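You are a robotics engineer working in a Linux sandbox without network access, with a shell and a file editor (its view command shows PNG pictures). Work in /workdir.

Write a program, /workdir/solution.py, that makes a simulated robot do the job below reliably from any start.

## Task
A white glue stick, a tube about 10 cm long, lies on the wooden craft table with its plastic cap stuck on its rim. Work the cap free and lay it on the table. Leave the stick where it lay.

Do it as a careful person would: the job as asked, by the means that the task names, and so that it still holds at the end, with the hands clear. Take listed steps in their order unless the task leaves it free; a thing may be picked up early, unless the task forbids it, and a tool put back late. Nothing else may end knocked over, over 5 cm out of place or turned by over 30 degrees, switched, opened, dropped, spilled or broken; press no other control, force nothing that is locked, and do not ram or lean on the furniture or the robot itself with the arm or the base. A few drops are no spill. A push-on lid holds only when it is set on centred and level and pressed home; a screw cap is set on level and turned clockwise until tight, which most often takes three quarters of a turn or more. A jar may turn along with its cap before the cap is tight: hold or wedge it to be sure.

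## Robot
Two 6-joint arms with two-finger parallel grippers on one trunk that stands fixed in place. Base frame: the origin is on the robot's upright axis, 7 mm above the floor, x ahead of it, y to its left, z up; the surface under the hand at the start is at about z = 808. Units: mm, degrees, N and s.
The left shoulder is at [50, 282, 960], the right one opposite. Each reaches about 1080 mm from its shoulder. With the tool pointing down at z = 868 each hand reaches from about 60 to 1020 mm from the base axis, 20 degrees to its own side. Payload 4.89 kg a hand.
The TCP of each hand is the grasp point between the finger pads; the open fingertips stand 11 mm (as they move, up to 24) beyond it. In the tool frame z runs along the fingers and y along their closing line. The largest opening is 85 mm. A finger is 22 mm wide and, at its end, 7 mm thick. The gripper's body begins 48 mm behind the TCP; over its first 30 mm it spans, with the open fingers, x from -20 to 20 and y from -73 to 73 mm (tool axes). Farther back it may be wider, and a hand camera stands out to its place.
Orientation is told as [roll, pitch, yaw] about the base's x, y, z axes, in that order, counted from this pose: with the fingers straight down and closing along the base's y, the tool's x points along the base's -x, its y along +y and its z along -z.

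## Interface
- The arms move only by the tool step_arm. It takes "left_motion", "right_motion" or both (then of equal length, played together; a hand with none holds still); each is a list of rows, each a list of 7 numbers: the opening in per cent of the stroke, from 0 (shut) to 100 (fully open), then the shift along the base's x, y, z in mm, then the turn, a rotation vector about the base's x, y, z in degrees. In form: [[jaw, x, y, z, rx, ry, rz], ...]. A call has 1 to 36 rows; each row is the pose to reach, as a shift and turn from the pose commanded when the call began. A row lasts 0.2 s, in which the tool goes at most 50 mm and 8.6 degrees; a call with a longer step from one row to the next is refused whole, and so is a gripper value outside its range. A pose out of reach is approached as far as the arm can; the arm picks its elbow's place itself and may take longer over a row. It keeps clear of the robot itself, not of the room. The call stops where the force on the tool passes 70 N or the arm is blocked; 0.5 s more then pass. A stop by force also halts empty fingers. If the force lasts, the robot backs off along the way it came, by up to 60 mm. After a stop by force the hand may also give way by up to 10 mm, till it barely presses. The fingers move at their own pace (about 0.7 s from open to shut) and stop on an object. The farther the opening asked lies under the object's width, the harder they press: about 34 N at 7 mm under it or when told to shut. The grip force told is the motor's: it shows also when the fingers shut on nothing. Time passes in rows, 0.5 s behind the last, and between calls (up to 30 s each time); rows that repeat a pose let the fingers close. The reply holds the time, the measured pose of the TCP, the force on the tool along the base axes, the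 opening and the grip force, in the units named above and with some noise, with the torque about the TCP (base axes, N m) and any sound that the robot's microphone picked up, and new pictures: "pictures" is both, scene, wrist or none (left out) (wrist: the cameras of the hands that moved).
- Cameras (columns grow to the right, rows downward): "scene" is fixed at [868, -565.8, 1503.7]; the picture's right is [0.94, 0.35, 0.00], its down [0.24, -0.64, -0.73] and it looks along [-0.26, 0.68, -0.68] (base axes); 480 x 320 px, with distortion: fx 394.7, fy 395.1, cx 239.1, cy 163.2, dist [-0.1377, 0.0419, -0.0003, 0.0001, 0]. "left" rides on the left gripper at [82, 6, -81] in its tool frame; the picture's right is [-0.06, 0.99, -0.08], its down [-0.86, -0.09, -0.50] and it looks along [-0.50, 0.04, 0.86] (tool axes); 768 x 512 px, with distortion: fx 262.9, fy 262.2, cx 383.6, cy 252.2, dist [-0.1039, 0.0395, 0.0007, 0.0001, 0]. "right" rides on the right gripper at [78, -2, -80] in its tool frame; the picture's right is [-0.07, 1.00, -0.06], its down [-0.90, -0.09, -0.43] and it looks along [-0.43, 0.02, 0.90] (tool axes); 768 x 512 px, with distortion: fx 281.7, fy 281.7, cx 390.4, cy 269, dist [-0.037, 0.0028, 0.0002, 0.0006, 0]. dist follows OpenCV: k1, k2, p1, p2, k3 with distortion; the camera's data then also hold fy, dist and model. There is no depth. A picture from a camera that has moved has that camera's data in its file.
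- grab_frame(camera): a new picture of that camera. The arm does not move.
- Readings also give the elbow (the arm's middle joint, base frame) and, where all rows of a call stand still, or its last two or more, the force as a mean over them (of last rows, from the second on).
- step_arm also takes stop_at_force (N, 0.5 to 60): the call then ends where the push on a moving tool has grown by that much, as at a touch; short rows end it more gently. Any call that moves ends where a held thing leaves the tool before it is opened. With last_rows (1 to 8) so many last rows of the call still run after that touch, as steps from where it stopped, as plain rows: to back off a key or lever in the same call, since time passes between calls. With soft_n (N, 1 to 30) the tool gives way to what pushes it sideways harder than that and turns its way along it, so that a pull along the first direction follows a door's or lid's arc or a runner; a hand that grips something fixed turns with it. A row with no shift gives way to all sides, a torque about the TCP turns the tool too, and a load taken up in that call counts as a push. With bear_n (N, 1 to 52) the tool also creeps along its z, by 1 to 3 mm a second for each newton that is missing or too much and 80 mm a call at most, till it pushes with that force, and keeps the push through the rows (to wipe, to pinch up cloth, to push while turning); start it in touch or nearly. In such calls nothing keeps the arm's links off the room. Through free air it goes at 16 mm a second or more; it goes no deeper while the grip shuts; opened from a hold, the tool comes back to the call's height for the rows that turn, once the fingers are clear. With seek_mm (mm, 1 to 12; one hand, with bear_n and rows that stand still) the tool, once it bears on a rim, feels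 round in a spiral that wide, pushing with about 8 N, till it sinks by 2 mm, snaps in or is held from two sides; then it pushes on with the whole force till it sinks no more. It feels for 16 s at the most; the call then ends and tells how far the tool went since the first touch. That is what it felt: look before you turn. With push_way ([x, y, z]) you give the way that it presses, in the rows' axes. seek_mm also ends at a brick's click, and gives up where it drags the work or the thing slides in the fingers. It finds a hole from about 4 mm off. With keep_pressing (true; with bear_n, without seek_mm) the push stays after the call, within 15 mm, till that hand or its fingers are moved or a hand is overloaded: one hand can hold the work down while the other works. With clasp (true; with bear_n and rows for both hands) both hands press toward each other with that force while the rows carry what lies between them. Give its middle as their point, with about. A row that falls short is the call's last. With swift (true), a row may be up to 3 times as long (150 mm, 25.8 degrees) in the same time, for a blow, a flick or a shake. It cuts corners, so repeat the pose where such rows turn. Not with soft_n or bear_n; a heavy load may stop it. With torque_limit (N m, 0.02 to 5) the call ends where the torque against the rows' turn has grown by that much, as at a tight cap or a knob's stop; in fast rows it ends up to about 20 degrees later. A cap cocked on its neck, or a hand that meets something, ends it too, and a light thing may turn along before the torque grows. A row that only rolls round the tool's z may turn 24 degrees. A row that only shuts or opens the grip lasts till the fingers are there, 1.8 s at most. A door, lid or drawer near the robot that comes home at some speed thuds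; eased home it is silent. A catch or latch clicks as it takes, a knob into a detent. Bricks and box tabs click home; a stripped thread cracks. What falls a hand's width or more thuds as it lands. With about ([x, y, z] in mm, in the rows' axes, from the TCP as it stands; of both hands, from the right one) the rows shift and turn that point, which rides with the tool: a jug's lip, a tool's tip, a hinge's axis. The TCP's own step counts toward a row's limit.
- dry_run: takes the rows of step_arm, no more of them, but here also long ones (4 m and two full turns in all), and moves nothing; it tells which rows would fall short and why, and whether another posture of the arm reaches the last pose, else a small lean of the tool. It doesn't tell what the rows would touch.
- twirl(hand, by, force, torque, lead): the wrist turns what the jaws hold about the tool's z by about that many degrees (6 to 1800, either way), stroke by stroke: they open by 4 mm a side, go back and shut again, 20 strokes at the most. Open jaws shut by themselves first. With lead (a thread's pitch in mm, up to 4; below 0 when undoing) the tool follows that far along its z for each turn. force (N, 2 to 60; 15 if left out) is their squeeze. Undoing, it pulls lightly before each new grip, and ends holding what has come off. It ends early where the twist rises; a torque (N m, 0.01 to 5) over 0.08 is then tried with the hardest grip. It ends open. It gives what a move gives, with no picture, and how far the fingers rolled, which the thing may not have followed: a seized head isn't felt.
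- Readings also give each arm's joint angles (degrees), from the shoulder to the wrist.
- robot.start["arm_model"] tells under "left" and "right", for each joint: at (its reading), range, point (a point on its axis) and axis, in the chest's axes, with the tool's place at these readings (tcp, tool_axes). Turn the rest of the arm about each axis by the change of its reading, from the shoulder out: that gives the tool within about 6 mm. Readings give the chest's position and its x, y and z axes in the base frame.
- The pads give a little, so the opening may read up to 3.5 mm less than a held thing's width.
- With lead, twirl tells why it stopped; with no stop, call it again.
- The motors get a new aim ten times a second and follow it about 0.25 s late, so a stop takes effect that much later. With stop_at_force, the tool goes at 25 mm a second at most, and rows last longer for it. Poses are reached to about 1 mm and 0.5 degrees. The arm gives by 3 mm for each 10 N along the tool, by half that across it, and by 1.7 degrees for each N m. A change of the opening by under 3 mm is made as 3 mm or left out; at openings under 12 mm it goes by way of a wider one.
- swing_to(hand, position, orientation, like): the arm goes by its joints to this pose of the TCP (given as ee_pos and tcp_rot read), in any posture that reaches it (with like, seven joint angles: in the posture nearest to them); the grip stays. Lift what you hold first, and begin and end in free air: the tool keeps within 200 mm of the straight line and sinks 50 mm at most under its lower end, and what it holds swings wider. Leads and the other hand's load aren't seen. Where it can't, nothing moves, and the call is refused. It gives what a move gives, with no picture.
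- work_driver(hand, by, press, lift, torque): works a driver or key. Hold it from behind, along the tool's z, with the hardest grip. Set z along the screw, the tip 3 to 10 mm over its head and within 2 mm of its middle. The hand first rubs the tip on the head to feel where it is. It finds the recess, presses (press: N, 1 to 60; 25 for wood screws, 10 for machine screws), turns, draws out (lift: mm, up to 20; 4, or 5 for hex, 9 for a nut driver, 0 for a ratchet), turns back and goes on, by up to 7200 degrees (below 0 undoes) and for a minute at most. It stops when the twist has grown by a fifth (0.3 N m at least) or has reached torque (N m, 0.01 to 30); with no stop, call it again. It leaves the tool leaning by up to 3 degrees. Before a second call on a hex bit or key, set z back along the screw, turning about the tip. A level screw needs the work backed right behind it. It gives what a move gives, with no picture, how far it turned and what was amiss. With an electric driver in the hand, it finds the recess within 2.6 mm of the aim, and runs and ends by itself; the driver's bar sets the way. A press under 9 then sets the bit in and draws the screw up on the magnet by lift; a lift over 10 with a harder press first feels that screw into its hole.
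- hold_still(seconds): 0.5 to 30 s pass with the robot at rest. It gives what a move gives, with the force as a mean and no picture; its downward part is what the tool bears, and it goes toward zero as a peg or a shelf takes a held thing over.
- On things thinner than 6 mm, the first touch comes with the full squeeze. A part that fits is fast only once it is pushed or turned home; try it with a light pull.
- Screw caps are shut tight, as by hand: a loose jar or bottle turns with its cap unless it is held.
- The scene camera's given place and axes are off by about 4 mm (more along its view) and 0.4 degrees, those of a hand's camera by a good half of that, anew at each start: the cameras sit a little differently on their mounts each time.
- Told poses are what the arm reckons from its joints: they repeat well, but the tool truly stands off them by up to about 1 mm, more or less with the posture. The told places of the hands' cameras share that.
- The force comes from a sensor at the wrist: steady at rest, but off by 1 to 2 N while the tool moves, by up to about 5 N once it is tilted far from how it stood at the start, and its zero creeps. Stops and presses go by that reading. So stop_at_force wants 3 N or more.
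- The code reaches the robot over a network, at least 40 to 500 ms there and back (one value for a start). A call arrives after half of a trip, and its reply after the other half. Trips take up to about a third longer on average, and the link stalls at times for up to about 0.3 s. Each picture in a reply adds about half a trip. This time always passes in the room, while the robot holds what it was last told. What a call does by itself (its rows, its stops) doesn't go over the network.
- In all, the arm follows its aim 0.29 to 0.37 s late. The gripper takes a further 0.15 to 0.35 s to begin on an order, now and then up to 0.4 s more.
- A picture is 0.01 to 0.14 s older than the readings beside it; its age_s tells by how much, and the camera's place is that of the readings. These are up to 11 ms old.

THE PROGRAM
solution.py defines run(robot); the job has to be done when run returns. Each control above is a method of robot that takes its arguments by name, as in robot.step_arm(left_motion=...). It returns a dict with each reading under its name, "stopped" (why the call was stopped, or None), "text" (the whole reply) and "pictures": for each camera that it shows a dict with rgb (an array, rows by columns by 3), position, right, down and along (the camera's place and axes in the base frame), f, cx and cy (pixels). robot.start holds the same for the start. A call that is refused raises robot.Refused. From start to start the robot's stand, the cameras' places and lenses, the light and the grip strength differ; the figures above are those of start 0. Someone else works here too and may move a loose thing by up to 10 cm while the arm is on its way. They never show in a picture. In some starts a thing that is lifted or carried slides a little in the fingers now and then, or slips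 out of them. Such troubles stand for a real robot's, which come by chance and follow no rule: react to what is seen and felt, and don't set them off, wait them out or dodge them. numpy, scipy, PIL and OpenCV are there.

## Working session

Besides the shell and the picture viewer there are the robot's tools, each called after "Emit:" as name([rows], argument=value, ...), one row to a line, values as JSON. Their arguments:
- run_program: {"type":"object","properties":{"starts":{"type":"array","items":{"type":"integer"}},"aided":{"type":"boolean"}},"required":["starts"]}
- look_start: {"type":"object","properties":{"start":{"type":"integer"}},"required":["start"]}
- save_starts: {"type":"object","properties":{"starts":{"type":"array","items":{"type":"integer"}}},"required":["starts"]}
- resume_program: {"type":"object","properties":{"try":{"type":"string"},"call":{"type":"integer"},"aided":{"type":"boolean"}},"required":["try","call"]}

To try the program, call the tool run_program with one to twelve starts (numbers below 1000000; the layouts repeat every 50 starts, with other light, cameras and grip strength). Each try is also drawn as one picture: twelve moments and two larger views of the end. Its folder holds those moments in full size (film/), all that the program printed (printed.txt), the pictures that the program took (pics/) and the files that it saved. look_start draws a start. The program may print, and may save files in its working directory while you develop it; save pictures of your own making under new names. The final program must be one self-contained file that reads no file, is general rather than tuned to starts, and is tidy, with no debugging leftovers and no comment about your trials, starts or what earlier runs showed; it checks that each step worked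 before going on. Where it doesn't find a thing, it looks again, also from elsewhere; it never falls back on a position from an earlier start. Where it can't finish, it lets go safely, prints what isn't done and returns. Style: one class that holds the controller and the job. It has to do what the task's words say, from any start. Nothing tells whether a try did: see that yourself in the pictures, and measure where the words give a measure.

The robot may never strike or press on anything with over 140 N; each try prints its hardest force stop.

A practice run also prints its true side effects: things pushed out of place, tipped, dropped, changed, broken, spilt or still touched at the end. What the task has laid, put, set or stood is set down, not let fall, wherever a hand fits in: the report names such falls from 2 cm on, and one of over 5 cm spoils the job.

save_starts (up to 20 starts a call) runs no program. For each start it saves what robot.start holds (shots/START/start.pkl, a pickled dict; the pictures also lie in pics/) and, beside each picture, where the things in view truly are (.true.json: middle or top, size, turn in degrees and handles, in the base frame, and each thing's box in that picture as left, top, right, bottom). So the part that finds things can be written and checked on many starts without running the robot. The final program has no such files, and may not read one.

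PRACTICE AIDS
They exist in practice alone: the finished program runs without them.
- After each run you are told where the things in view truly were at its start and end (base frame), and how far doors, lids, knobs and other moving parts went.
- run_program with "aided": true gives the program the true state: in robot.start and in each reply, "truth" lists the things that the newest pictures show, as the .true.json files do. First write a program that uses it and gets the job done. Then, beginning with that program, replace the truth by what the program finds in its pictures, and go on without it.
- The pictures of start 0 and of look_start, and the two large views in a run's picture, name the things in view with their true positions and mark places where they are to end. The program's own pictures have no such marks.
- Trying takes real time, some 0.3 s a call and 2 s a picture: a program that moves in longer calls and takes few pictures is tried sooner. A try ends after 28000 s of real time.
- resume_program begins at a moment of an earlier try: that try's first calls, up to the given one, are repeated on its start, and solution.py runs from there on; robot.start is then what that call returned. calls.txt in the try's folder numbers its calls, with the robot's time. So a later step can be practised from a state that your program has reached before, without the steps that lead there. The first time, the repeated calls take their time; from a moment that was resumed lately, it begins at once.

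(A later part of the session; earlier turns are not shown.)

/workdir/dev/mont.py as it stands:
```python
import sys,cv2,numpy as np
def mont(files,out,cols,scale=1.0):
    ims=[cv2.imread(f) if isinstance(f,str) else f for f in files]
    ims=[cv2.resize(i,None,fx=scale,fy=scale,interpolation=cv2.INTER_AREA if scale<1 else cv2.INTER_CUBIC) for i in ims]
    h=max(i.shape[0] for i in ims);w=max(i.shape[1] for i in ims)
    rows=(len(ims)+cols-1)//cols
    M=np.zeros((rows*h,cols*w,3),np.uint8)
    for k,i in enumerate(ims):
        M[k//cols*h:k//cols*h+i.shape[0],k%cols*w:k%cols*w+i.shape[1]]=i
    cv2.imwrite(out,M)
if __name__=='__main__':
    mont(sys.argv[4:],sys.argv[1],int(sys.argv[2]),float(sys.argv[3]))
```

View /workdir/dev/m1.png

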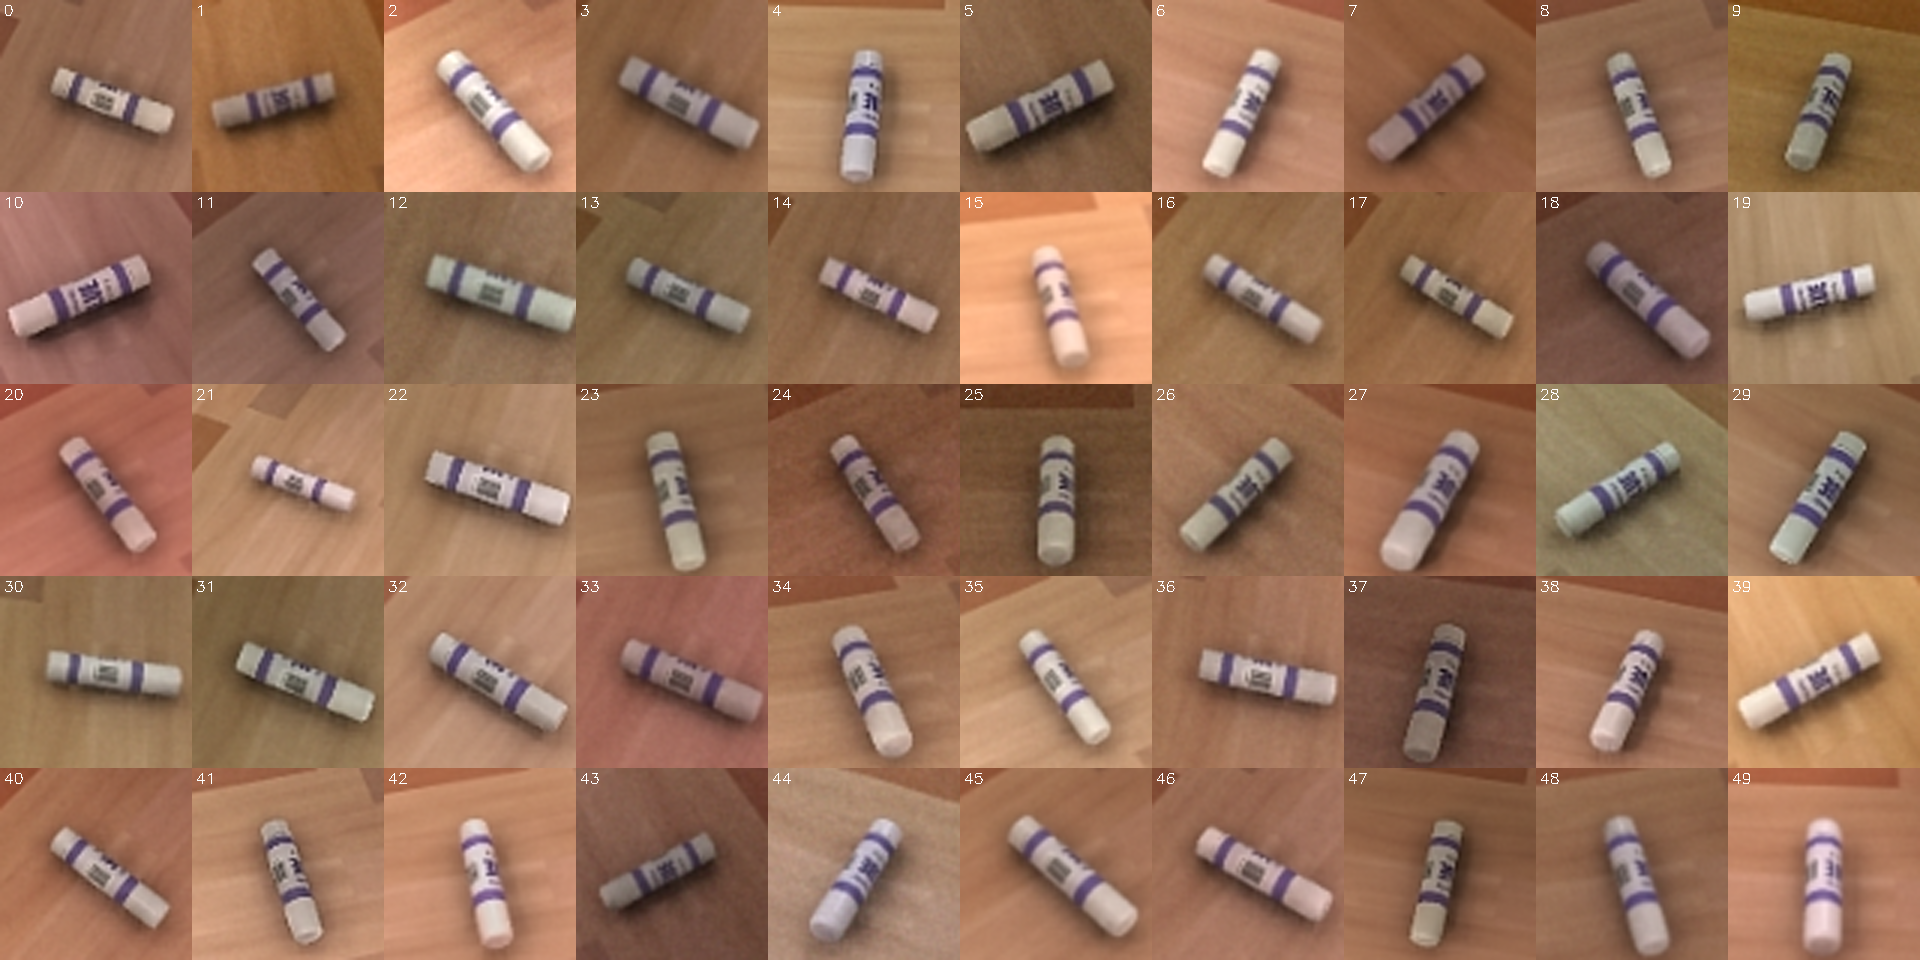

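```bash
cd /workdir; cat > dev/base.py <<'E'
import numpy as np, cv2, pickle
from scipy.spatial.transform import Rotation as Rot
DOWN=np.diag([-1.,1.,-1.]); UP=np.array([0,0,1.])
def tool(yaw,lean,roll=0):
    return (Rot.from_euler('z',yaw,degrees=True)*Rot.from_euler('x',roll,degrees=True)*Rot.from_euler('y',-lean,degrees=True)).as_matrix()@DOWN
def heading(yaw): return np.array([np.cos(np.radians(yaw)),np.sin(np.radians(yaw)),0])
class B:
    def __init__(s,robot):
        s.robot=robot; s.r=robot.start; s.jaw={'left':100,'right':100}
    def pose(s,h):
        return np.array(s.r[h+'_ee_pos']),Rot.from_euler('xyz',s.r[h+'_tcp_rot'],degrees=True).as_matrix()@DOWN
    def log(s,tag):
        r=s.r
        print(tag,'t',r['time'],'STOP' if r['stopped'] else '',r['stopped'] or '')
        for h in('left','right'):
            print('   ',h[0],r[h+'_ee_pos'],r[h+'_tcp_rot'],'F',r[h+'_force'],'T',r[h+'_torque'],'w',r[h+'_width'],r[h+'_grip_force'])
        for l in r['text'].split('\n'):
            if not l.startswith(('left_','right_','time','chest')): print('    |',l[:300])
    def move(s,tag,speed=40,turn=8,hold=0,pictures=None,**kw):
        tg={h:kw.pop(h) for h in('left','right') if h in kw}
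        D={};n=1
        for h,(p,R,w) in tg.items():
            p0,R0=s.pose(h)
            d=np.zeros(3) if p is None else np.array(p)-p0
            v=np.zeros(3) if R is None else Rot.from_matrix(R@R0.T).as_rotvec(degrees=True)
            if w is not None: s.jaw[h]=w/85*100
            D[h]=np.r_[d,v]; n=max(n,int(np.ceil(max(np.linalg.norm(d)/speed,np.linalg.norm(v)/turn))))
        n=min(n,36-hold)
        for h in D: kw[h+'_motion']=[[s.jaw[h]]+list(map(float,D[h]*min(1,(i+1)/n))) for i in range(n+hold)]
        if pictures: kw['pictures']=pictures
        s.r=s.robot.step_arm(**kw); s.log(tag); return s.r
    def rows(s,tag,**kw):
        for h in('left','right'):
            if h in kw: kw[h+'_motion']=[[s.jaw[h]]+list(map(float,x)) for x in kw.pop(h)]
        s.r=s.robot.step_arm(**kw); s.log(tag); return s.r
    def truth(s):
        T=s.r.get('truth')
        print('truth',T if not isinstance(T,list) else [t for t in T if 'glue' in t['name']])
        return T
E
cat > dev/e1.py <<'E'
def run(robot):
    b=B(robot); T=b.truth()
    if isinstance(T,dict): T=T.get('things') or sum([v['things'] if isinstance(v,dict) else v for v in T.values()],[])
    t=[t for t in T if t['name']=='glue stick'][0]
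    c=np.array(t['centre']); k=t['size'][2]/79; yaw=t['yaw']+90; rad=10*k; table=c[2]-rad
    H,C=('right','left') if c[1]<0 else ('left','right'); sg=1 if H=='right' else -1
    lean=20
    def grip(pt,yaw,lean,clear=2):
        R=tool(yaw,lean); l=np.radians(lean)
        h=clear+24*np.cos(l)+11*np.sin(l)-rad
        return pt-R[:,2]*h/np.cos(l),R
    g=c-heading(yaw)*12*k
    p,R=grip(g,yaw,lean)
    b.move('look',**{H:(p+UP*120-heading(yaw)*30,tool(yaw,10),85)},pictures='both')
    b.move('look2',**{H:(p+UP*40,R,85)},pictures='both'); b.truth()
    b.move('down',**{H:(p,R,50)},speed=10,stop_at_force=8,pictures='both')
    b.move('shut',**{H:(None,None,0)},pictures='both'); b.truth()
    b.move('lift',**{H:(p+UP*15,R,0)},speed=10)
    W=np.array([c[0]-90,0,c[2]+15])
    p2,R2=grip(W-heading(90*sg)*12*k,90*sg,lean)
    b.move('carry',**{H:(p2,R2,0)},speed=25,turn=6,pictures='both'); b.truth()
    p3,R3=grip(W+heading(90*sg)*37*k,-90*sg,25,-3)
    b.move('cap look',**{C:(p3+heading(90*sg)*60+UP*60,R3,85)},pictures='both')
    b.move('cap pre',**{C:(p3+heading(90*sg)*35,R3,50)},pictures='both')
    b.move('cap in',**{C:(p3,R3,50)},speed=10,stop_at_force=8,pictures='both')
    b.move('cap shut',**{C:(None,None,0)},pictures='both'); b.truth()
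    for i in range(14):
        b.rows('pull',**{C:[np.r_[heading(90*sg)*2,0,0,0]]*3})
    b.rows('pull',**{C:[np.r_[heading(90*sg)*10,0,0,0]]*3,H:[np.zeros(6)]*3},pictures='both'); b.truth()
    print(b.r['text'])
E
cat dev/base.py dev/e1.py > solution.py
```

```text
(no output)
```

Emit:
run_program(starts=[0], aided=true)

```text
start 0: the program ran to its end; ended at 53 s after 25 calls; force stops 0; side effects: glue stick was pushed out of place; glue stick is still touched; glue stick/cap is still touched; picture: runs/004_start0/film.png
truly, at the start (base frame, mm): glue stick middle [829.0, -69.0, 818.0], turned -95.0 degrees; black fine-liner pen middle [941.0, 358.0, 813.0], turned -119.0 degrees; glue stick cap middle [864.0, -72.0, 818.0], turned -95.0 degrees; hello stamp middle [800.0, -623.0, 820.0], turned -101.0 degrees; foam-taped card layer middle [974.0, -439.0, 810.0], turned -98.0 degrees; clear piercing ruler middle [974.0, -448.0, 812.0], turned -169.0 degrees
truly, at the end (base frame, mm): glue stick middle [738.0, 2.0, 826.0], turned 22.0 degrees; glue stick cap middle [739.0, 74.0, 821.0], turned 20.0 degrees; black fine-liner pen middle [941.0, 358.0, 813.0], turned -119.0 degrees; egg-shaped blending sponge middle [1055.0, -169.0, 828.0]; fine-liner cap middle [986.0, 332.0, 813.0], turned -119.0 degrees; small square card middle [1071.0, -154.0, 810.0], turned -120.0 degrees; brown craft sheet middle [1103.0, -76.0, 809.0], turned -95.0 degrees; yellow ink pad middle [1133.0, 151.0, 817.0], turned -92.0 degrees; blue thread bobbin middle [1060.0, -264.0, 810.0], turned -133.0 degrees; pink thread bobbin middle [1083.0, -271.0, 811.0], turned -80.0 degrees; clear table mat middle [1165.0, -96.0, 809.0], turned -95.0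 degrees
1, -20.4, 90.0] F [-0.6, 1.1, 0.0] T [-0.16, -0.07, -0.05] w 19.2 33.4
    | left joints allow a turn about the tool's z of: [90.0, -250.0]
pull t 47.7  
    l [739.3, 67.2, 846.5] [0.0, -24.9, -90.0] F [0.1, -0.3, 0.7] T [0.05, -0.03, 0.01] w 18.9 33.3
    r [738.8, -18.7, 851.4] [-0.1, -20.4, 90.0] F [-0.7, 1.2, -0.1] T [-0.18, -0.09, -0.06] w 19.2 33.7
    | left joints allow a turn about the tool's z of: [90.0, -250.0]
pull t 49.3  
    l [739.7, 69.5, 846.5] [0.0, -24.9, -90.0] F [0.3, -0.1, 0.6] T [0.03, -0.01, -0.02] w 18.9 33.9
    r [738.8, -18.7, 851.4] [-0.1, -20.4, 90.0] F [-0.6, 1.2, -0.1] T [-0.18, -0.08, -0.06] w 19.2 33.8
    | left joints allow a turn about the tool's z of: [90.0, -250.0]
pull t 50.9  
    l [738.8, 71.3, 846.5] [0.0, -24.9, -90.0] F [0.2, -0.4, 0.6] T [0.08, -0.01, 0.0] w 18.9 33.9
    r [738.8, -18.7, 851.4] [-0.1, -20.4, 90.0] F [-0.6, 1.3, 0.1] T [-0.19, -0.07, -0.06] w 19.2 33.7
    | left joints allow a turn about the tool's z of: [90.0, -250.0]
pull t 52.5  
    l [739.1, 81.5, 846.3] [0.0, -24.9, -90.0] F [0.3, -0.6, 0.5] T [0.07, -0.01, 0.0] w 18.9 33.3
    r [738.8, -18.8, 851.4] [-0.1, -20.4, 90.0] F [-0.8, 1.1, -0.1] T [-0.16, -0.1, -0.07] w 19.2 33.2
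    | left joints allow a turn about the tool's z of: [90.0, -250.0]
    | right joints allow a turn about the tool's z of: [250.0, -100.0]
truth [{'name': 'glue stick', 'centre': [738.0, 2.0, 826.0], 'size': [20.0, 20.0, 79.0], 'yaw': 22.0, 'tilt': 96, 'foot_top_z': [809.0, 842.0]}, {'name': 'glue stick cap', 'centre': [739.0, 74.0, 821.0], 'size': [19.0, 19.0, 22.0], 'yaw': 20.0, 'tilt': 96, 'foot_top_z': [808.0, 834.0]}]
time: 52.5
left_ee_pos: [739.1, 81.5, 846.3]
left_tcp_rot: [0.0, -24.9, -90.0]
left_force: [0.3, -0.6, 0.5]
left_mean force: [0.1, -0.46, 0.53]
left_torque: [0.07, -0.01, 0.0]
left_width: 18.9
left_grip_force: 33.3
left_joint angles: [8.5, 41.5, 0.0, 82.4, 127.8, 65.4, -80.7]
left_elbow: [337.9, 370.9, 1278.0]
right_ee_pos: [738.8, -18.8, 851.4]
right_tcp_rot: [-0.1, -20.4, 90.0]
right_force: [-0.8, 1.1, -0.1]
right_mean force: [-0.74, 1.24, -0.02]
right_torque: [-0.16, -0.1, -0.07]
right_width: 19.2
right_grip_force: 33.2
right_joint angles: [14.7, 44.3, 0.0, 75.5, 125.4, 70.3, -74.3]
right_elbow: [346.0, -338.0, 1263.9]
left joints allow a turn about the tool's z of: [90.0, -250.0]
right joints allow a turn about the tool's z of: [250.0, -100.0]
chest position: [0.1, 0.1, 959.9]
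chest axes: [[1.0, 0.0, 0.0], [0.0, 1.0, 0.0], [0.0, 0.0, 1.0]]
```

```bash
cd /workdir; ls runs runs/004_start0 runs/004_start0/pics; grep -v 'joints allow' runs/004_start0/printed.txt | head -75 | cut -c1-330
```

```text
runs:
004_start0

runs/004_start0:
calls.txt
film
film.png
pics
printed.txt
solution.py

runs/004_start0/pics:
000_left.json
000_left.png
000_right.json
000_right.png
000_scene.json
000_scene.png
001_right.json
001_right.png
001_scene.json
001_scene.png
002_right.json
002_right.png
002_scene.json
002_scene.png
003_right.json
003_right.png
003_scene.json
003_scene.png
004_right.json
004_right.png
004_scene.json
004_scene.png
006_right.json
006_right.png
006_scene.json
006_scene.png
007_left.json
007_left.png
007_scene.json
007_scene.png
008_left.json
008_left.png
008_scene.json
008_scene.png
009_left.json
009_left.png
009_scene.json
009_scene.png
010_left.json
010_left.png
010_scene.json
010_scene.png
028_left.json
028_left.png
028_right.json
028_right.png
028_scene.json
028_scene.png
truth [{'name': 'glue stick', 'centre': [829.0, -69.0, 818.0], 'size': [20.0, 20.0, 79.0], 'yaw': -95.0, 'tilt': 90, 'foot_top_z': [806.0, 830.0]}, {'name': 'glue stick cap', 'centre': [864.0, -72.0, 818.0], 'size': [19.0, 19.0, 22.0], 'yaw': -95.0, 'tilt': 90, 'foot_top_z': [806.0, 830.0]}]
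look t 3.4  
    l [591.8, 245.2, 1009.6] [0.0, -0.1, 0.0] F [-0.4, 0.0, -0.1] T [-0.01, -0.03, 0.0] w 85.2 0.0
    r [780.0, -65.3, 956.1] [0.0, -10.1, -5.2] F [-0.3, -1.8, -0.2] T [0.23, -0.05, 0.04] w 85.2 0.0
look2 t 6.3  
    l [591.8, 245.3, 1009.6] [0.0, -0.1, 0.0] F [-0.3, 0.3, 0.0] T [-0.04, -0.05, 0.01] w 85.2 0.0
    r [810.3, -67.3, 876.6] [0.0, -19.9, -4.9] F [-0.8, -0.6, -0.6] T [0.06, -0.15, 0.07] w 85.2 0.1
truth [{'name': 'glue stick', 'centre': [829.0, -69.0, 818.0], 'size': [20.0, 20.0, 79.0], 'yaw': -95.0, 'tilt': 90, 'foot_top_z': [806.0, 830.0]}, {'name': 'glue stick cap', 'centre': [864.0, -72.0, 818.0], 'size': [19.0, 19.0, 22.0], 'yaw': -95.0, 'tilt': 90, 'foot_top_z': [806.0, 830.0]}]
down t 9.2  
    l [591.8, 245.3, 1009.6] [0.0, -0.1, 0.0] F [-0.3, -0.1, 0.2] T [0.01, -0.04, 0.01] w 85.2 0.1
    r [810.3, -67.3, 836.0] [0.0, -19.8, -4.9] F [-0.3, -1.0, -0.2] T [0.11, -0.06, 0.06] w 50.0 0.2
shut t 11.3  
    l [591.8, 245.3, 1009.6] [0.0, -0.1, 0.0] F [-0.2, 0.0, 0.0] T [0.0, -0.02, 0.0] w 85.2 0.0
    r [810.3, -67.3, 836.0] [0.0, -19.8, -4.9] F [-0.2, -0.9, 0.3] T [0.1, -0.04, 0.07] w 19.2 34.3
truth [{'name': 'glue stick', 'centre': [829.0, -68.0, 818.0], 'size': [20.0, 20.0, 79.0], 'yaw': -95.0, 'tilt': 90, 'foot_top_z': [806.0, 830.0]}, {'name': 'glue stick cap', 'centre': [864.0, -72.0, 818.0], 'size': [19.0, 19.0, 22.0], 'yaw': -95.0, 'tilt': 90, 'foot_top_z': [806.0, 830.0]}]
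lift t 13.0  
    l [591.8, 245.3, 1009.6] [0.0, -0.1, 0.0] F [-0.5, 0.1, 0.2] T [-0.02, -0.07, 0.0] w 85.2 0.1
    r [811.4, -67.2, 851.2] [0.0, -19.8, -4.9] F [0.3, -0.9, -1.6] T [0.1, -0.02, 0.05] w 19.2 33.8
carry t 17.2  
    l [591.9, 245.3, 1009.6] [0.0, -0.1, 0.0] F [-0.2, 0.1, 0.0] T [-0.03, -0.02, 0.0] w 85.2 0.1
    r [738.2, -18.2, 851.3] [-0.1, -20.4, 90.1] F [-0.7, 1.3, 0.0] T [-0.19, -0.08, -0.05] w 19.2 33.4
truth [{'name': 'glue stick', 'centre': [738.0, 2.0, 825.0], 'size': [20.0, 20.0, 79.0], 'yaw': 25.0, 'tilt': 97, 'foot_top_z': [808.0, 842.0]}, {'name': 'glue stick cap', 'centre': [738.0, 37.0, 821.0], 'size': [19.0, 19.0, 22.0], 'yaw': 25.0, 'tilt': 97, 'foot_top_z': [807.0, 834.0]}]
cap look t 20.9  
    l [739.4, 102.5, 906.0] [0.0, -25.0, -90.1] F [0.1, 0.5, 0.8] T [-0.03, -0.03, 0.01] w 85.2 0.2
    r [738.6, -18.7, 851.6] [-0.1, -20.4, 90.0] F [-0.7, 1.1, -0.3] T [-0.16, -0.09, -0.06] w 19.2 33.6
cap pre t 23.3  
    l [738.2, 78.6, 846.5] [0.1, -25.1, -90.1] F [0.0, 0.2, 1.1] T [0.02, -0.03, 0.04] w 50.3 0.1
    r [738.7, -18.9, 851.7] [-0.1, -20.4, 90.0] F [-0.9, 1.1, -0.2] T [-0.16, -0.12, -0.08] w 19.2 33.8
cap in t 26.1  
    l [739.3, 42.7, 846.2] [0.1, -25.1, -90.1] F [0.1, 0.2, 0.4] T [-0.03, -0.03, 0.02] w 50.3 0.2
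    r [738.6, -18.6, 851.7] [-0.1, -20.4, 90.0] F [-0.8, 1.0, -0.2] T [-0.15, -0.1, -0.06] w 19.2 33.9
cap shut t 28.1  
    l [739.0, 43.1, 846.3] [-0.1, -24.9, -90.0] F [-1.5, 0.4, 1.1] T [-0.05, 0.03, 0.02] w 18.9 34.1
    r [739.0, -18.7, 851.7] [-0.2, -20.4, 89.8] F [0.8, 0.9, -0.2] T [-0.15, -0.16, -0.16] w 19.2 33.9
truth [{'name': 'glue stick', 'centre': [738.0, 2.0, 825.0], 'size': [20.0, 20.0, 79.0], 'yaw': 26.0, 'tilt': 97, 'foot_top_z': [808.0, 842.0]}, {'name': 'glue stick cap', 'centre': [739.0, 36.0, 821.0], 'size': [19.0, 19.0, 22.0], 'yaw': 25.0, 'tilt': 97, 'foot_top_z': [807.0, 834.0]}]
pull t 30.1  
    l [739.3, 44.2, 846.3] [-0.1, -24.9, -90.0] F [-2.3, -1.6, 1.1] T [-0.07, 0.02, 0.03] w 18.9 33.9
    r [739.0, -18.0, 851.4] [-0.2, -20.5, 89.8] F [0.9, 2.8, 0.0] T [-0.11, -0.22, -0.2] w 19.2 33.6
pull t 31.6  
    l [738.7, 45.4, 846.4] [-0.1, -25.0, -90.0] F [-1.3, -4.5, 0.9] T [-0.01, 0.03, 0.04] w 18.9 33.2
    r [738.6, -16.9, 851.5] [-0.2, -20.6, 89.9] F [-0.2, 5.1, 0.3] T [-0.09, -0.25, -0.19] w 19.2 33.5
pull t 33.2  
    l [738.7, 46.2, 846.5] [-0.1, -25.1, -90.1] F [-1.7, -6.4, 0.8] T [-0.11, 0.02, 0.04] w 18.9 33.8
    r [738.5, -16.2, 851.4] [-0.2, -20.7, 89.9] F [0.7, 7.7, 0.1] T [-0.07, -0.19, -0.18] w 19.2 34.1
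pull t 34.8  
    l [738.2, 47.5, 846.6] [-0.1, -25.2, -90.1] F [-1.3, -9.2, 0.8] T [-0.07, 0.02, 0.06] w 18.9 33.6
    r [738.1, -15.2, 851.5] [-0.2, -20.8, 89.9] F [-0.1, 9.9, 0.1] T [-0.01, -0.21, -0.19] w 19.2 33.2
pull t 36.4  
    l [738.3, 48.5, 846.5] [-0.1, -25.3, -90.1] F [-1.6, -12.2, 1.0] T [-0.11, 0.02, 0.05] w 18.9 33.7
    r [738.0, -14.2, 851.6] [-0.2, -21.0, 89.9] F [0.6, 12.6, -0.6] T [0.12, -0.18, -0.21] w 19.2 33.7
pull t 38.0  
    l [737.7, 49.7, 846.7] [-0.1, -25.5, -90.1] F [-1.1, -15.0, 1.0] T [-0.14, 0.01, 0.07] w 18.9 33.8
    r [737.8, -13.3, 851.5] [-0.2, -21.2, 90.0] F [-0.1, 15.3, -0.7] T [0.23, -0.18, -0.21] w 19.2 33.1
pull t 39.6  
    l [738.0, 50.2, 847.0] [-0.1, -25.7, -90.1] F [-1.6, -16.8, 0.8] T [-0.21, 0.01, 0.02] w 18.9 33.8
    r [738.1, -12.5, 851.5] [-0.2, -21.3, 90.0] F [0.5, 17.0, -0.6] T [0.31, -0.21, -0.25] w 19.2 33.7
pull t 41.2  
    l [737.7, 51.6, 847.0] [-0.1, -25.8, -90.1] F [-1.7, -20.1, 1.1] T [-0.26, -0.03, 0.06] w 18.9 34.2
    r [737.6, -11.6, 851.3] [-0.2, -21.5, 90.0] F [-0.2, 20.3, -0.9] T [0.35, -0.27, -0.27] w 19.2 33.3
pull t 42.8  
    l [738.0, 52.5, 846.9] [-0.1, -26.0, -90.2] F [-2.4, -22.5, 1.7] T [-0.35, -0.01, 0.02] w 18.9 34.2
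    r [737.9, -10.9, 851.2] [-0.2, -21.6, 90.0] F [0.8, 22.8, -1.6] T [0.37, -0.28, -0.29] w 19.2 33.8
pull t 44.4  
    l [739.7, 63.0, 846.4] [0.0, -24.9, -90.0] F [0.0, -0.3, 0.8] T [0.07, -0.02, 0.03] w 18.9 33.7
    r [738.8, -18.7, 851.4] [-0.1, -20.4, 90.0] F [-0.9, 1.3, 0.0] T [-0.2, -0.11, -0.07] w 19.2 33.4
    | heard: pop
pull t 46.0  
    l [739.0, 65.0, 846.5] [0.0, -24.9, -90.0] F [0.3, -0.3, 0.6] T [0.07, 0.02, 0.01] w 18.9 33.9
    r [738.8, -18.7, 851.4] [-0.1, -20.4, 90.0] F [-0.6, 1.1, 0.0] T [-0.16, -0.07, -0.05] w 19.2 33.4
pull t 47.7  
    l [739.3, 67.2, 846.5] [0.0, -24.9, -90.0] F [0.1, -0.3, 0.7] T [0.05, -0.03, 0.01] w 18.9 33.3
    r [738.8, -18.7, 851.4] [-0.1, -20.4, 90.0] F [-0.7, 1.2, -0.1] T [-0.18, -0.09, -0.06] w 19.2 33.7
pull t 49.3  
    l [739.7, 69.5, 846.5] [0.0, -24.9, -90.0] F [0.3, -0.1, 0.6] T [0.03, -0.01, -0.02] w 18.9 33.9
    r [738.8, -18.7, 851.4] [-0.1, -20.4, 90.0] F [-0.6, 1.2, -0.1] T [-0.18, -0.08, -0.06] w 19.2 33.8
```

View /workdir/runs/004_start0/film.png

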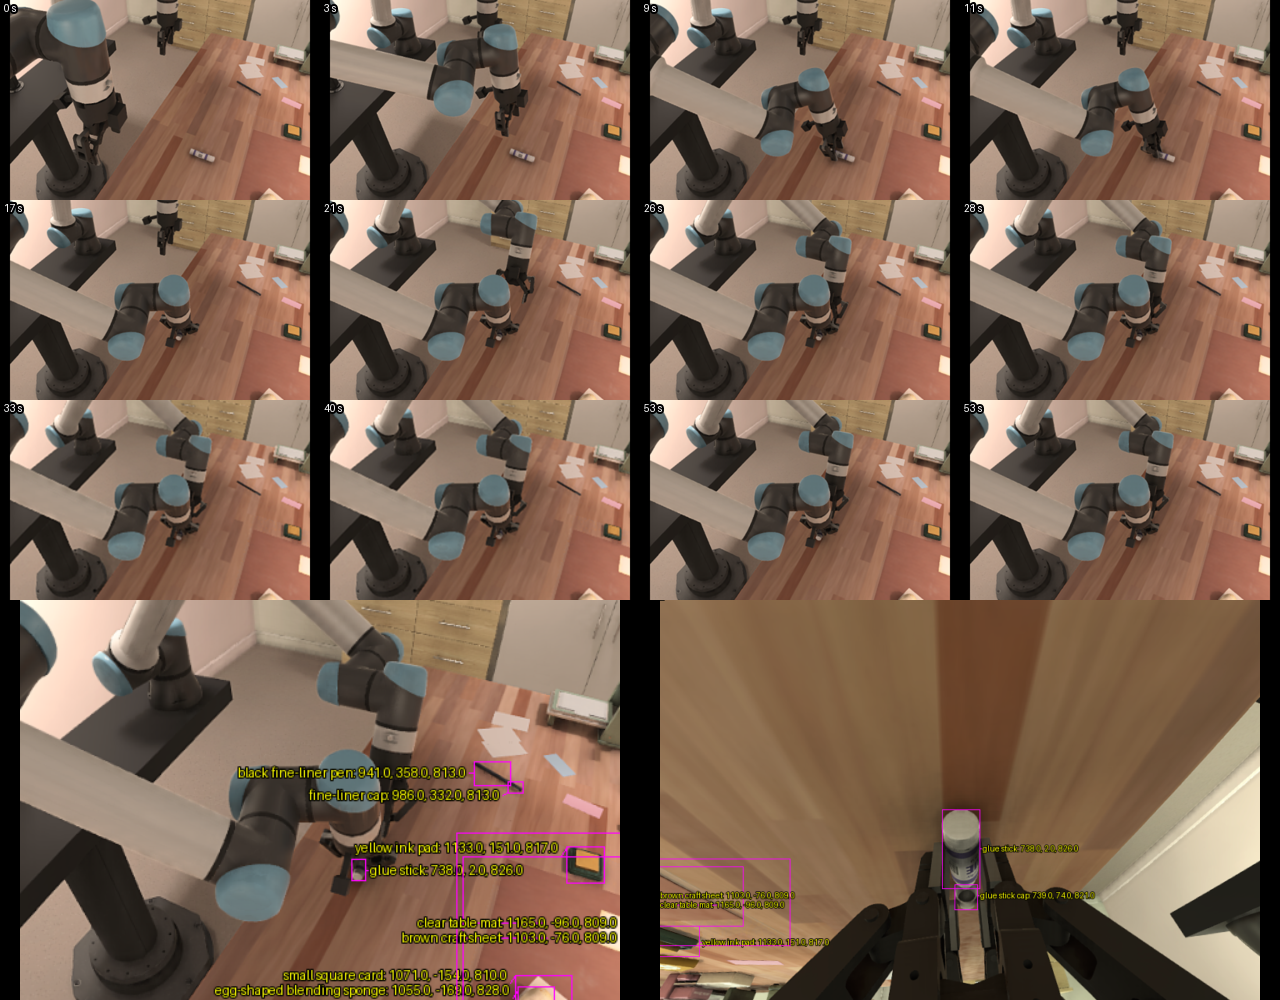

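```bash
cd /workdir; P=runs/004_start0/pics; python dev/mont.py dev/m1.png 3 0.85 $P/001_right.png $P/002_right.png $P/003_right.png $P/004_right.png $P/006_right.png $P/007_left.png $P/008_left.png $P/010_left.png $P/028_left.png; cat runs/004_start0/calls.txt | head -12 | cut -c1-200
```

```text
1 3.4 s step_arm
2 6.3 s step_arm
3 9.2 s step_arm
4 11.3 s step_arm
5 13.0 s step_arm
6 17.2 s step_arm
7 20.9 s step_arm
8 23.3 s step_arm
9 26.1 s step_arm
10 28.1 s step_arm
11 30.1 s step_arm
12 31.6 s step_arm
```

View /workdir/dev/m1.png

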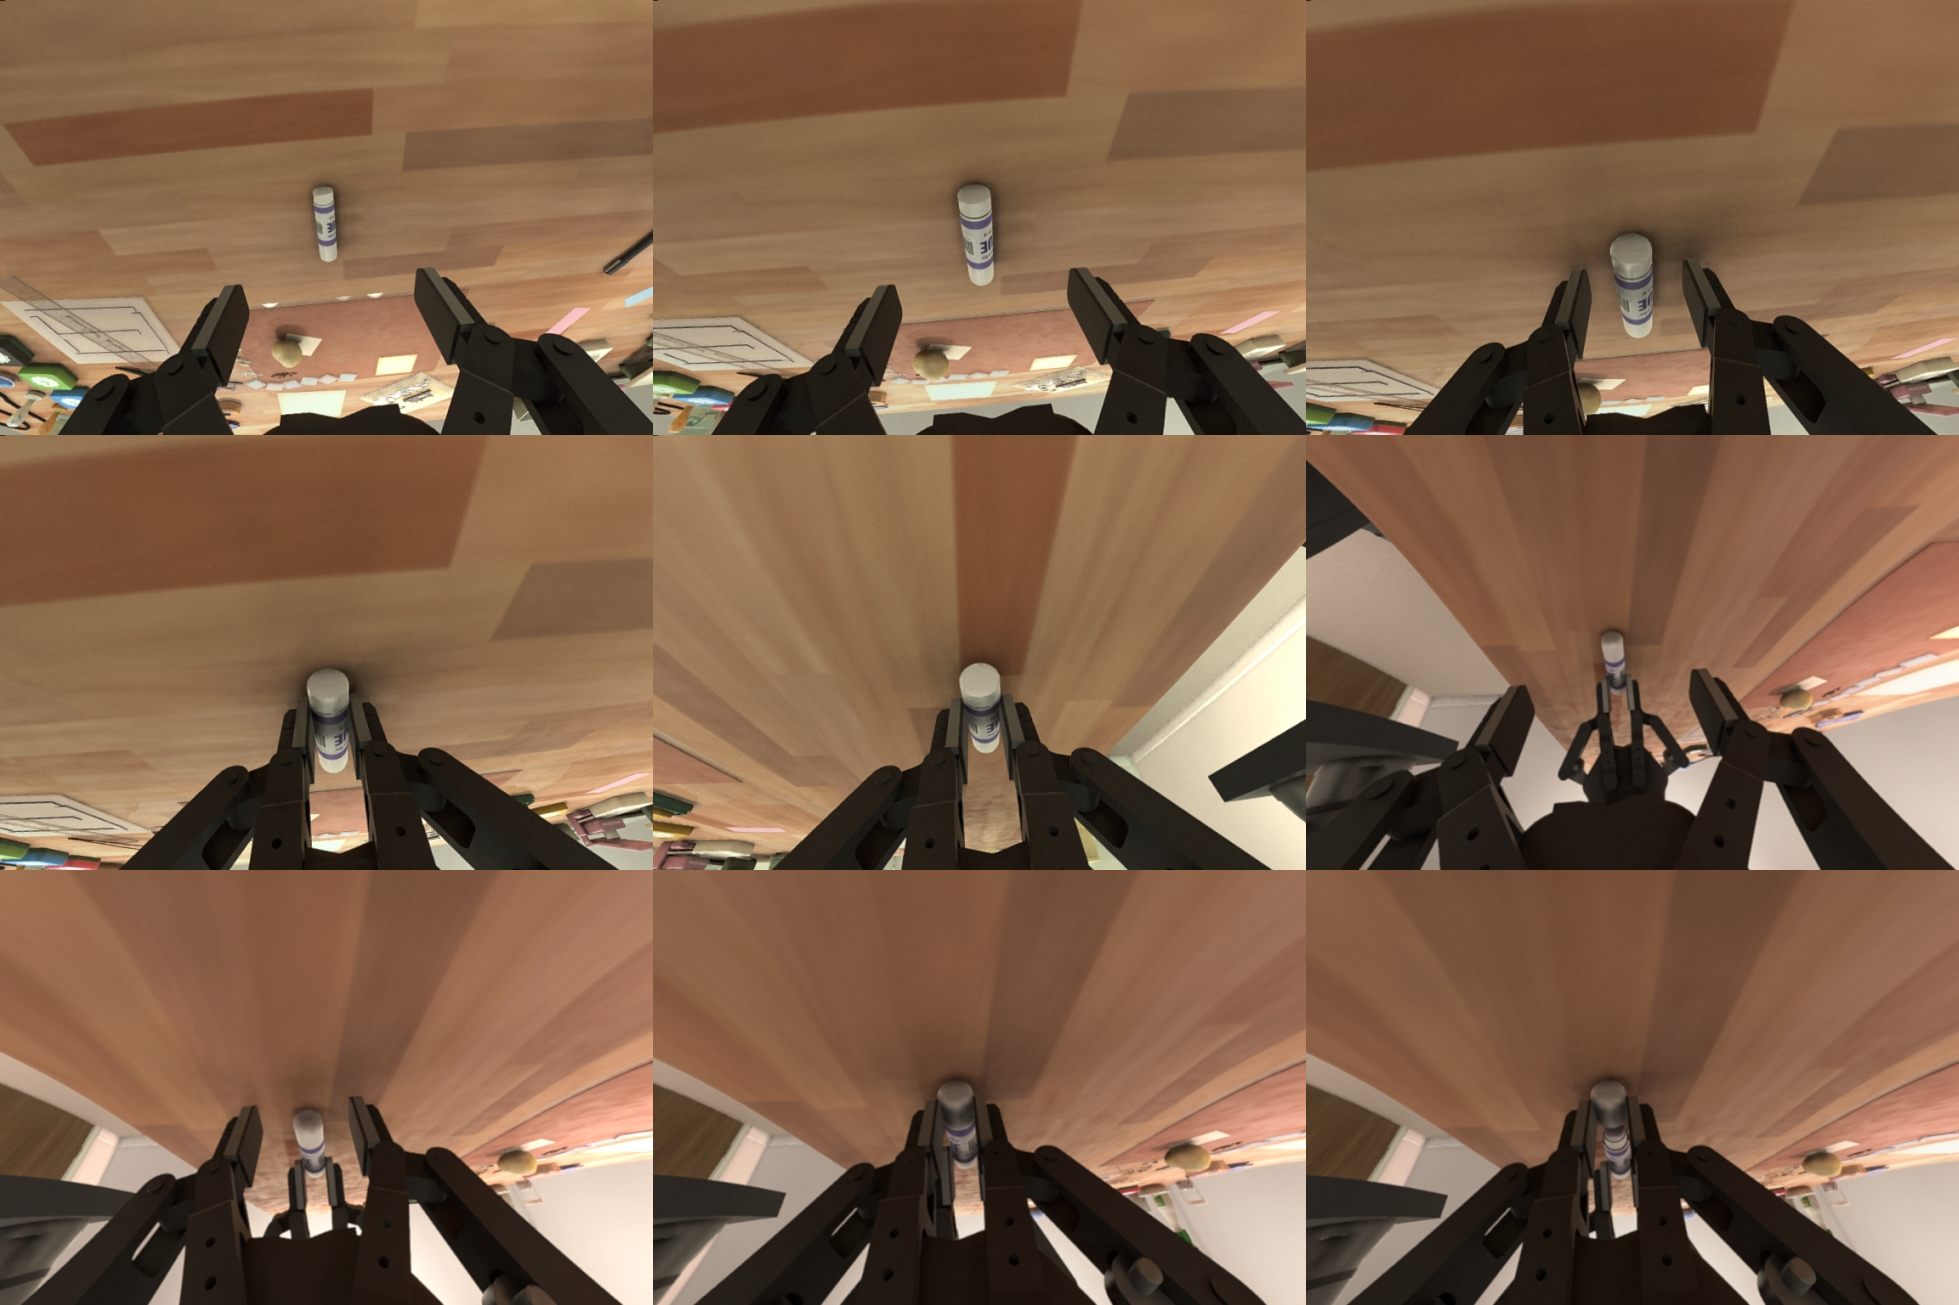

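```bash
cd /workdir; python - <<'E'
s=open('dev/base.py').read()
s=s.replace("""        for h in('left','right'):
            print('   ',h[0]""","""        for h in hs:
            print('   ',h[0]""").replace("def log(s,tag):","def log(s,tag,hs=('left','right')):").replace("if not l.startswith(('left_','right_','time','chest'))","if not l.startswith(('left','right','time','chest'))")
s=s.replace("s.r=s.robot.step_arm(**kw); s.log(tag); return s.r","s.r=s.robot.step_arm(**kw); s.log(tag,[h for h in('left','right') if h+'_motion' in kw]); (s.truth() if kw.get('pictures') else 0); return s.r")
s=s.replace("print('truth',T if not isinstance(T,list) else [t for t in T if 'glue' in t['name']])","print('    truth',[(t['name'][-3:],t['centre'],t['yaw'],t['tilt']) for t in T or [] if 'glue' in t['name']])")
open('dev/base.py','w').write(s)
E
cat > dev/e2.py <<'E'
def run(robot):
    b=B(robot)
    def get():
        t=[t for t in b.r['truth'] if t['name']=='glue stick'][0]
        return np.array(t['centre']),t['size'][2]/79,t['yaw']+90
    b.truth(); c,k,yaw=get(); rad=10*k; table=c[2]-rad
    H,C=('right','left') if c[1]<0 else ('left','right'); sg=1 if H=='right' else -1
    lean=20
    def grip(pt,yaw,lean,clear=2):
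        R=tool(yaw,lean); l=np.radians(lean)
        h=clear+24*np.cos(l)+11*np.sin(l)-rad
        return pt-R[:,2]*h/np.cos(l),R
    p,R=grip(c-heading(yaw)*8*k,yaw,lean)
    b.move('look',**{H:(p+UP*120-heading(yaw)*30,tool(yaw,10),85)},pictures='both')
    c,k,yaw=get(); p,R=grip(c-heading(yaw)*8*k,yaw,lean)
    b.move('look2',**{H:(p+UP*40,R,85)},pictures='both')
    c,k,yaw=get(); p,R=grip(c-heading(yaw)*8*k,yaw,lean)
    b.move('look3',**{H:(p+UP*35,R,40)},pictures='wrist')
    b.move('down',**{H:(p-UP*12,R,40)},speed=3,stop_at_force=5,pictures='wrist')
    q=b.pose(H)[0]; print('TOUCH height',q[2]-table,'k',k)
    p=np.r_[p[:2],q[2]+1.5]
    b.move('up',**{H:(p,R,40)})
    b.move('shut',**{H:(None,None,0)},pictures='wrist')
    b.move('lift',**{H:(p+UP*12,R,0)},speed=5,pictures='wrist')
    W=np.array([c[0]-70,0,c[2]+12])
    T=Rot.from_euler('z',90*sg-yaw,degrees=True).as_matrix()
    p2,R2=W+T@(p-c),T@R
    b.move('carry',**{H:(p2,R2,0)},speed=25,turn=6,pictures='wrist')
    a=heading(90*sg)
    p3,R3=grip(W+a*41*k,-90*sg,20); p3[2]=p2[2]
    b.move('cap look',**{C:(p3+a*30+UP*70,R3,85)},pictures='wrist')
    b.move('cap pre',**{C:(p3+a*30,R3,45)},pictures='wrist')
    b.move('cap in',**{C:(p3,R3,45)},speed=10,stop_at_force=8)
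    b.move('cap shut',**{C:(None,None,0)},pictures='wrist')
    for i in range(14):
        b.rows('pull',**{C:[np.r_[a*(6 if i<2 else 3),0,0,0]]*3})
        if 'pop' in b.r['text'] or abs(b.r[C+'_force'][1])<3: break
    b.rows('apart',**{C:[np.r_[a*8*(i+1),0,0,0] for i in range(6)],H:[np.zeros(6)]*6},pictures='both')
    q=b.pose(C)[0]
    b.move('cap down',**{C:(q-UP*20,None,0)},speed=2,stop_at_force=3,pictures='wrist')
    b.move('cap open',**{C:(None,None,45)},pictures='wrist')
    b.move('cap up',**{C:(q+UP*60,None,45)},speed=10,pictures='wrist')
    b.move('cap away',**{C:(q+UP*150+a*150,None,85)},pictures='wrist')
    b.move('back',**{H:(p+UP*12,R,0)},speed=25,turn=6,pictures='wrist')
    b.move('stick down',**{H:(p-UP*8,R,0)},speed=2,stop_at_force=3,pictures='wrist')
    b.move('open',**{H:(None,None,45)},pictures='wrist')
    b.move('up',**{H:(p+UP*60,R,45)},speed=10,pictures='wrist')
    b.move('away',**{H:(p+UP*120-heading(yaw)*30,tool(yaw,10),85)},pictures='both')
    b.r=robot.hold_still(seconds=10)
    b.move('end',**{H:(np.array(robot.start[H+'_ee_pos']),tool(0,0),85)},pictures='both')
E
cat dev/base.py dev/e2.py > solution.py
```

```text
(no output)
```

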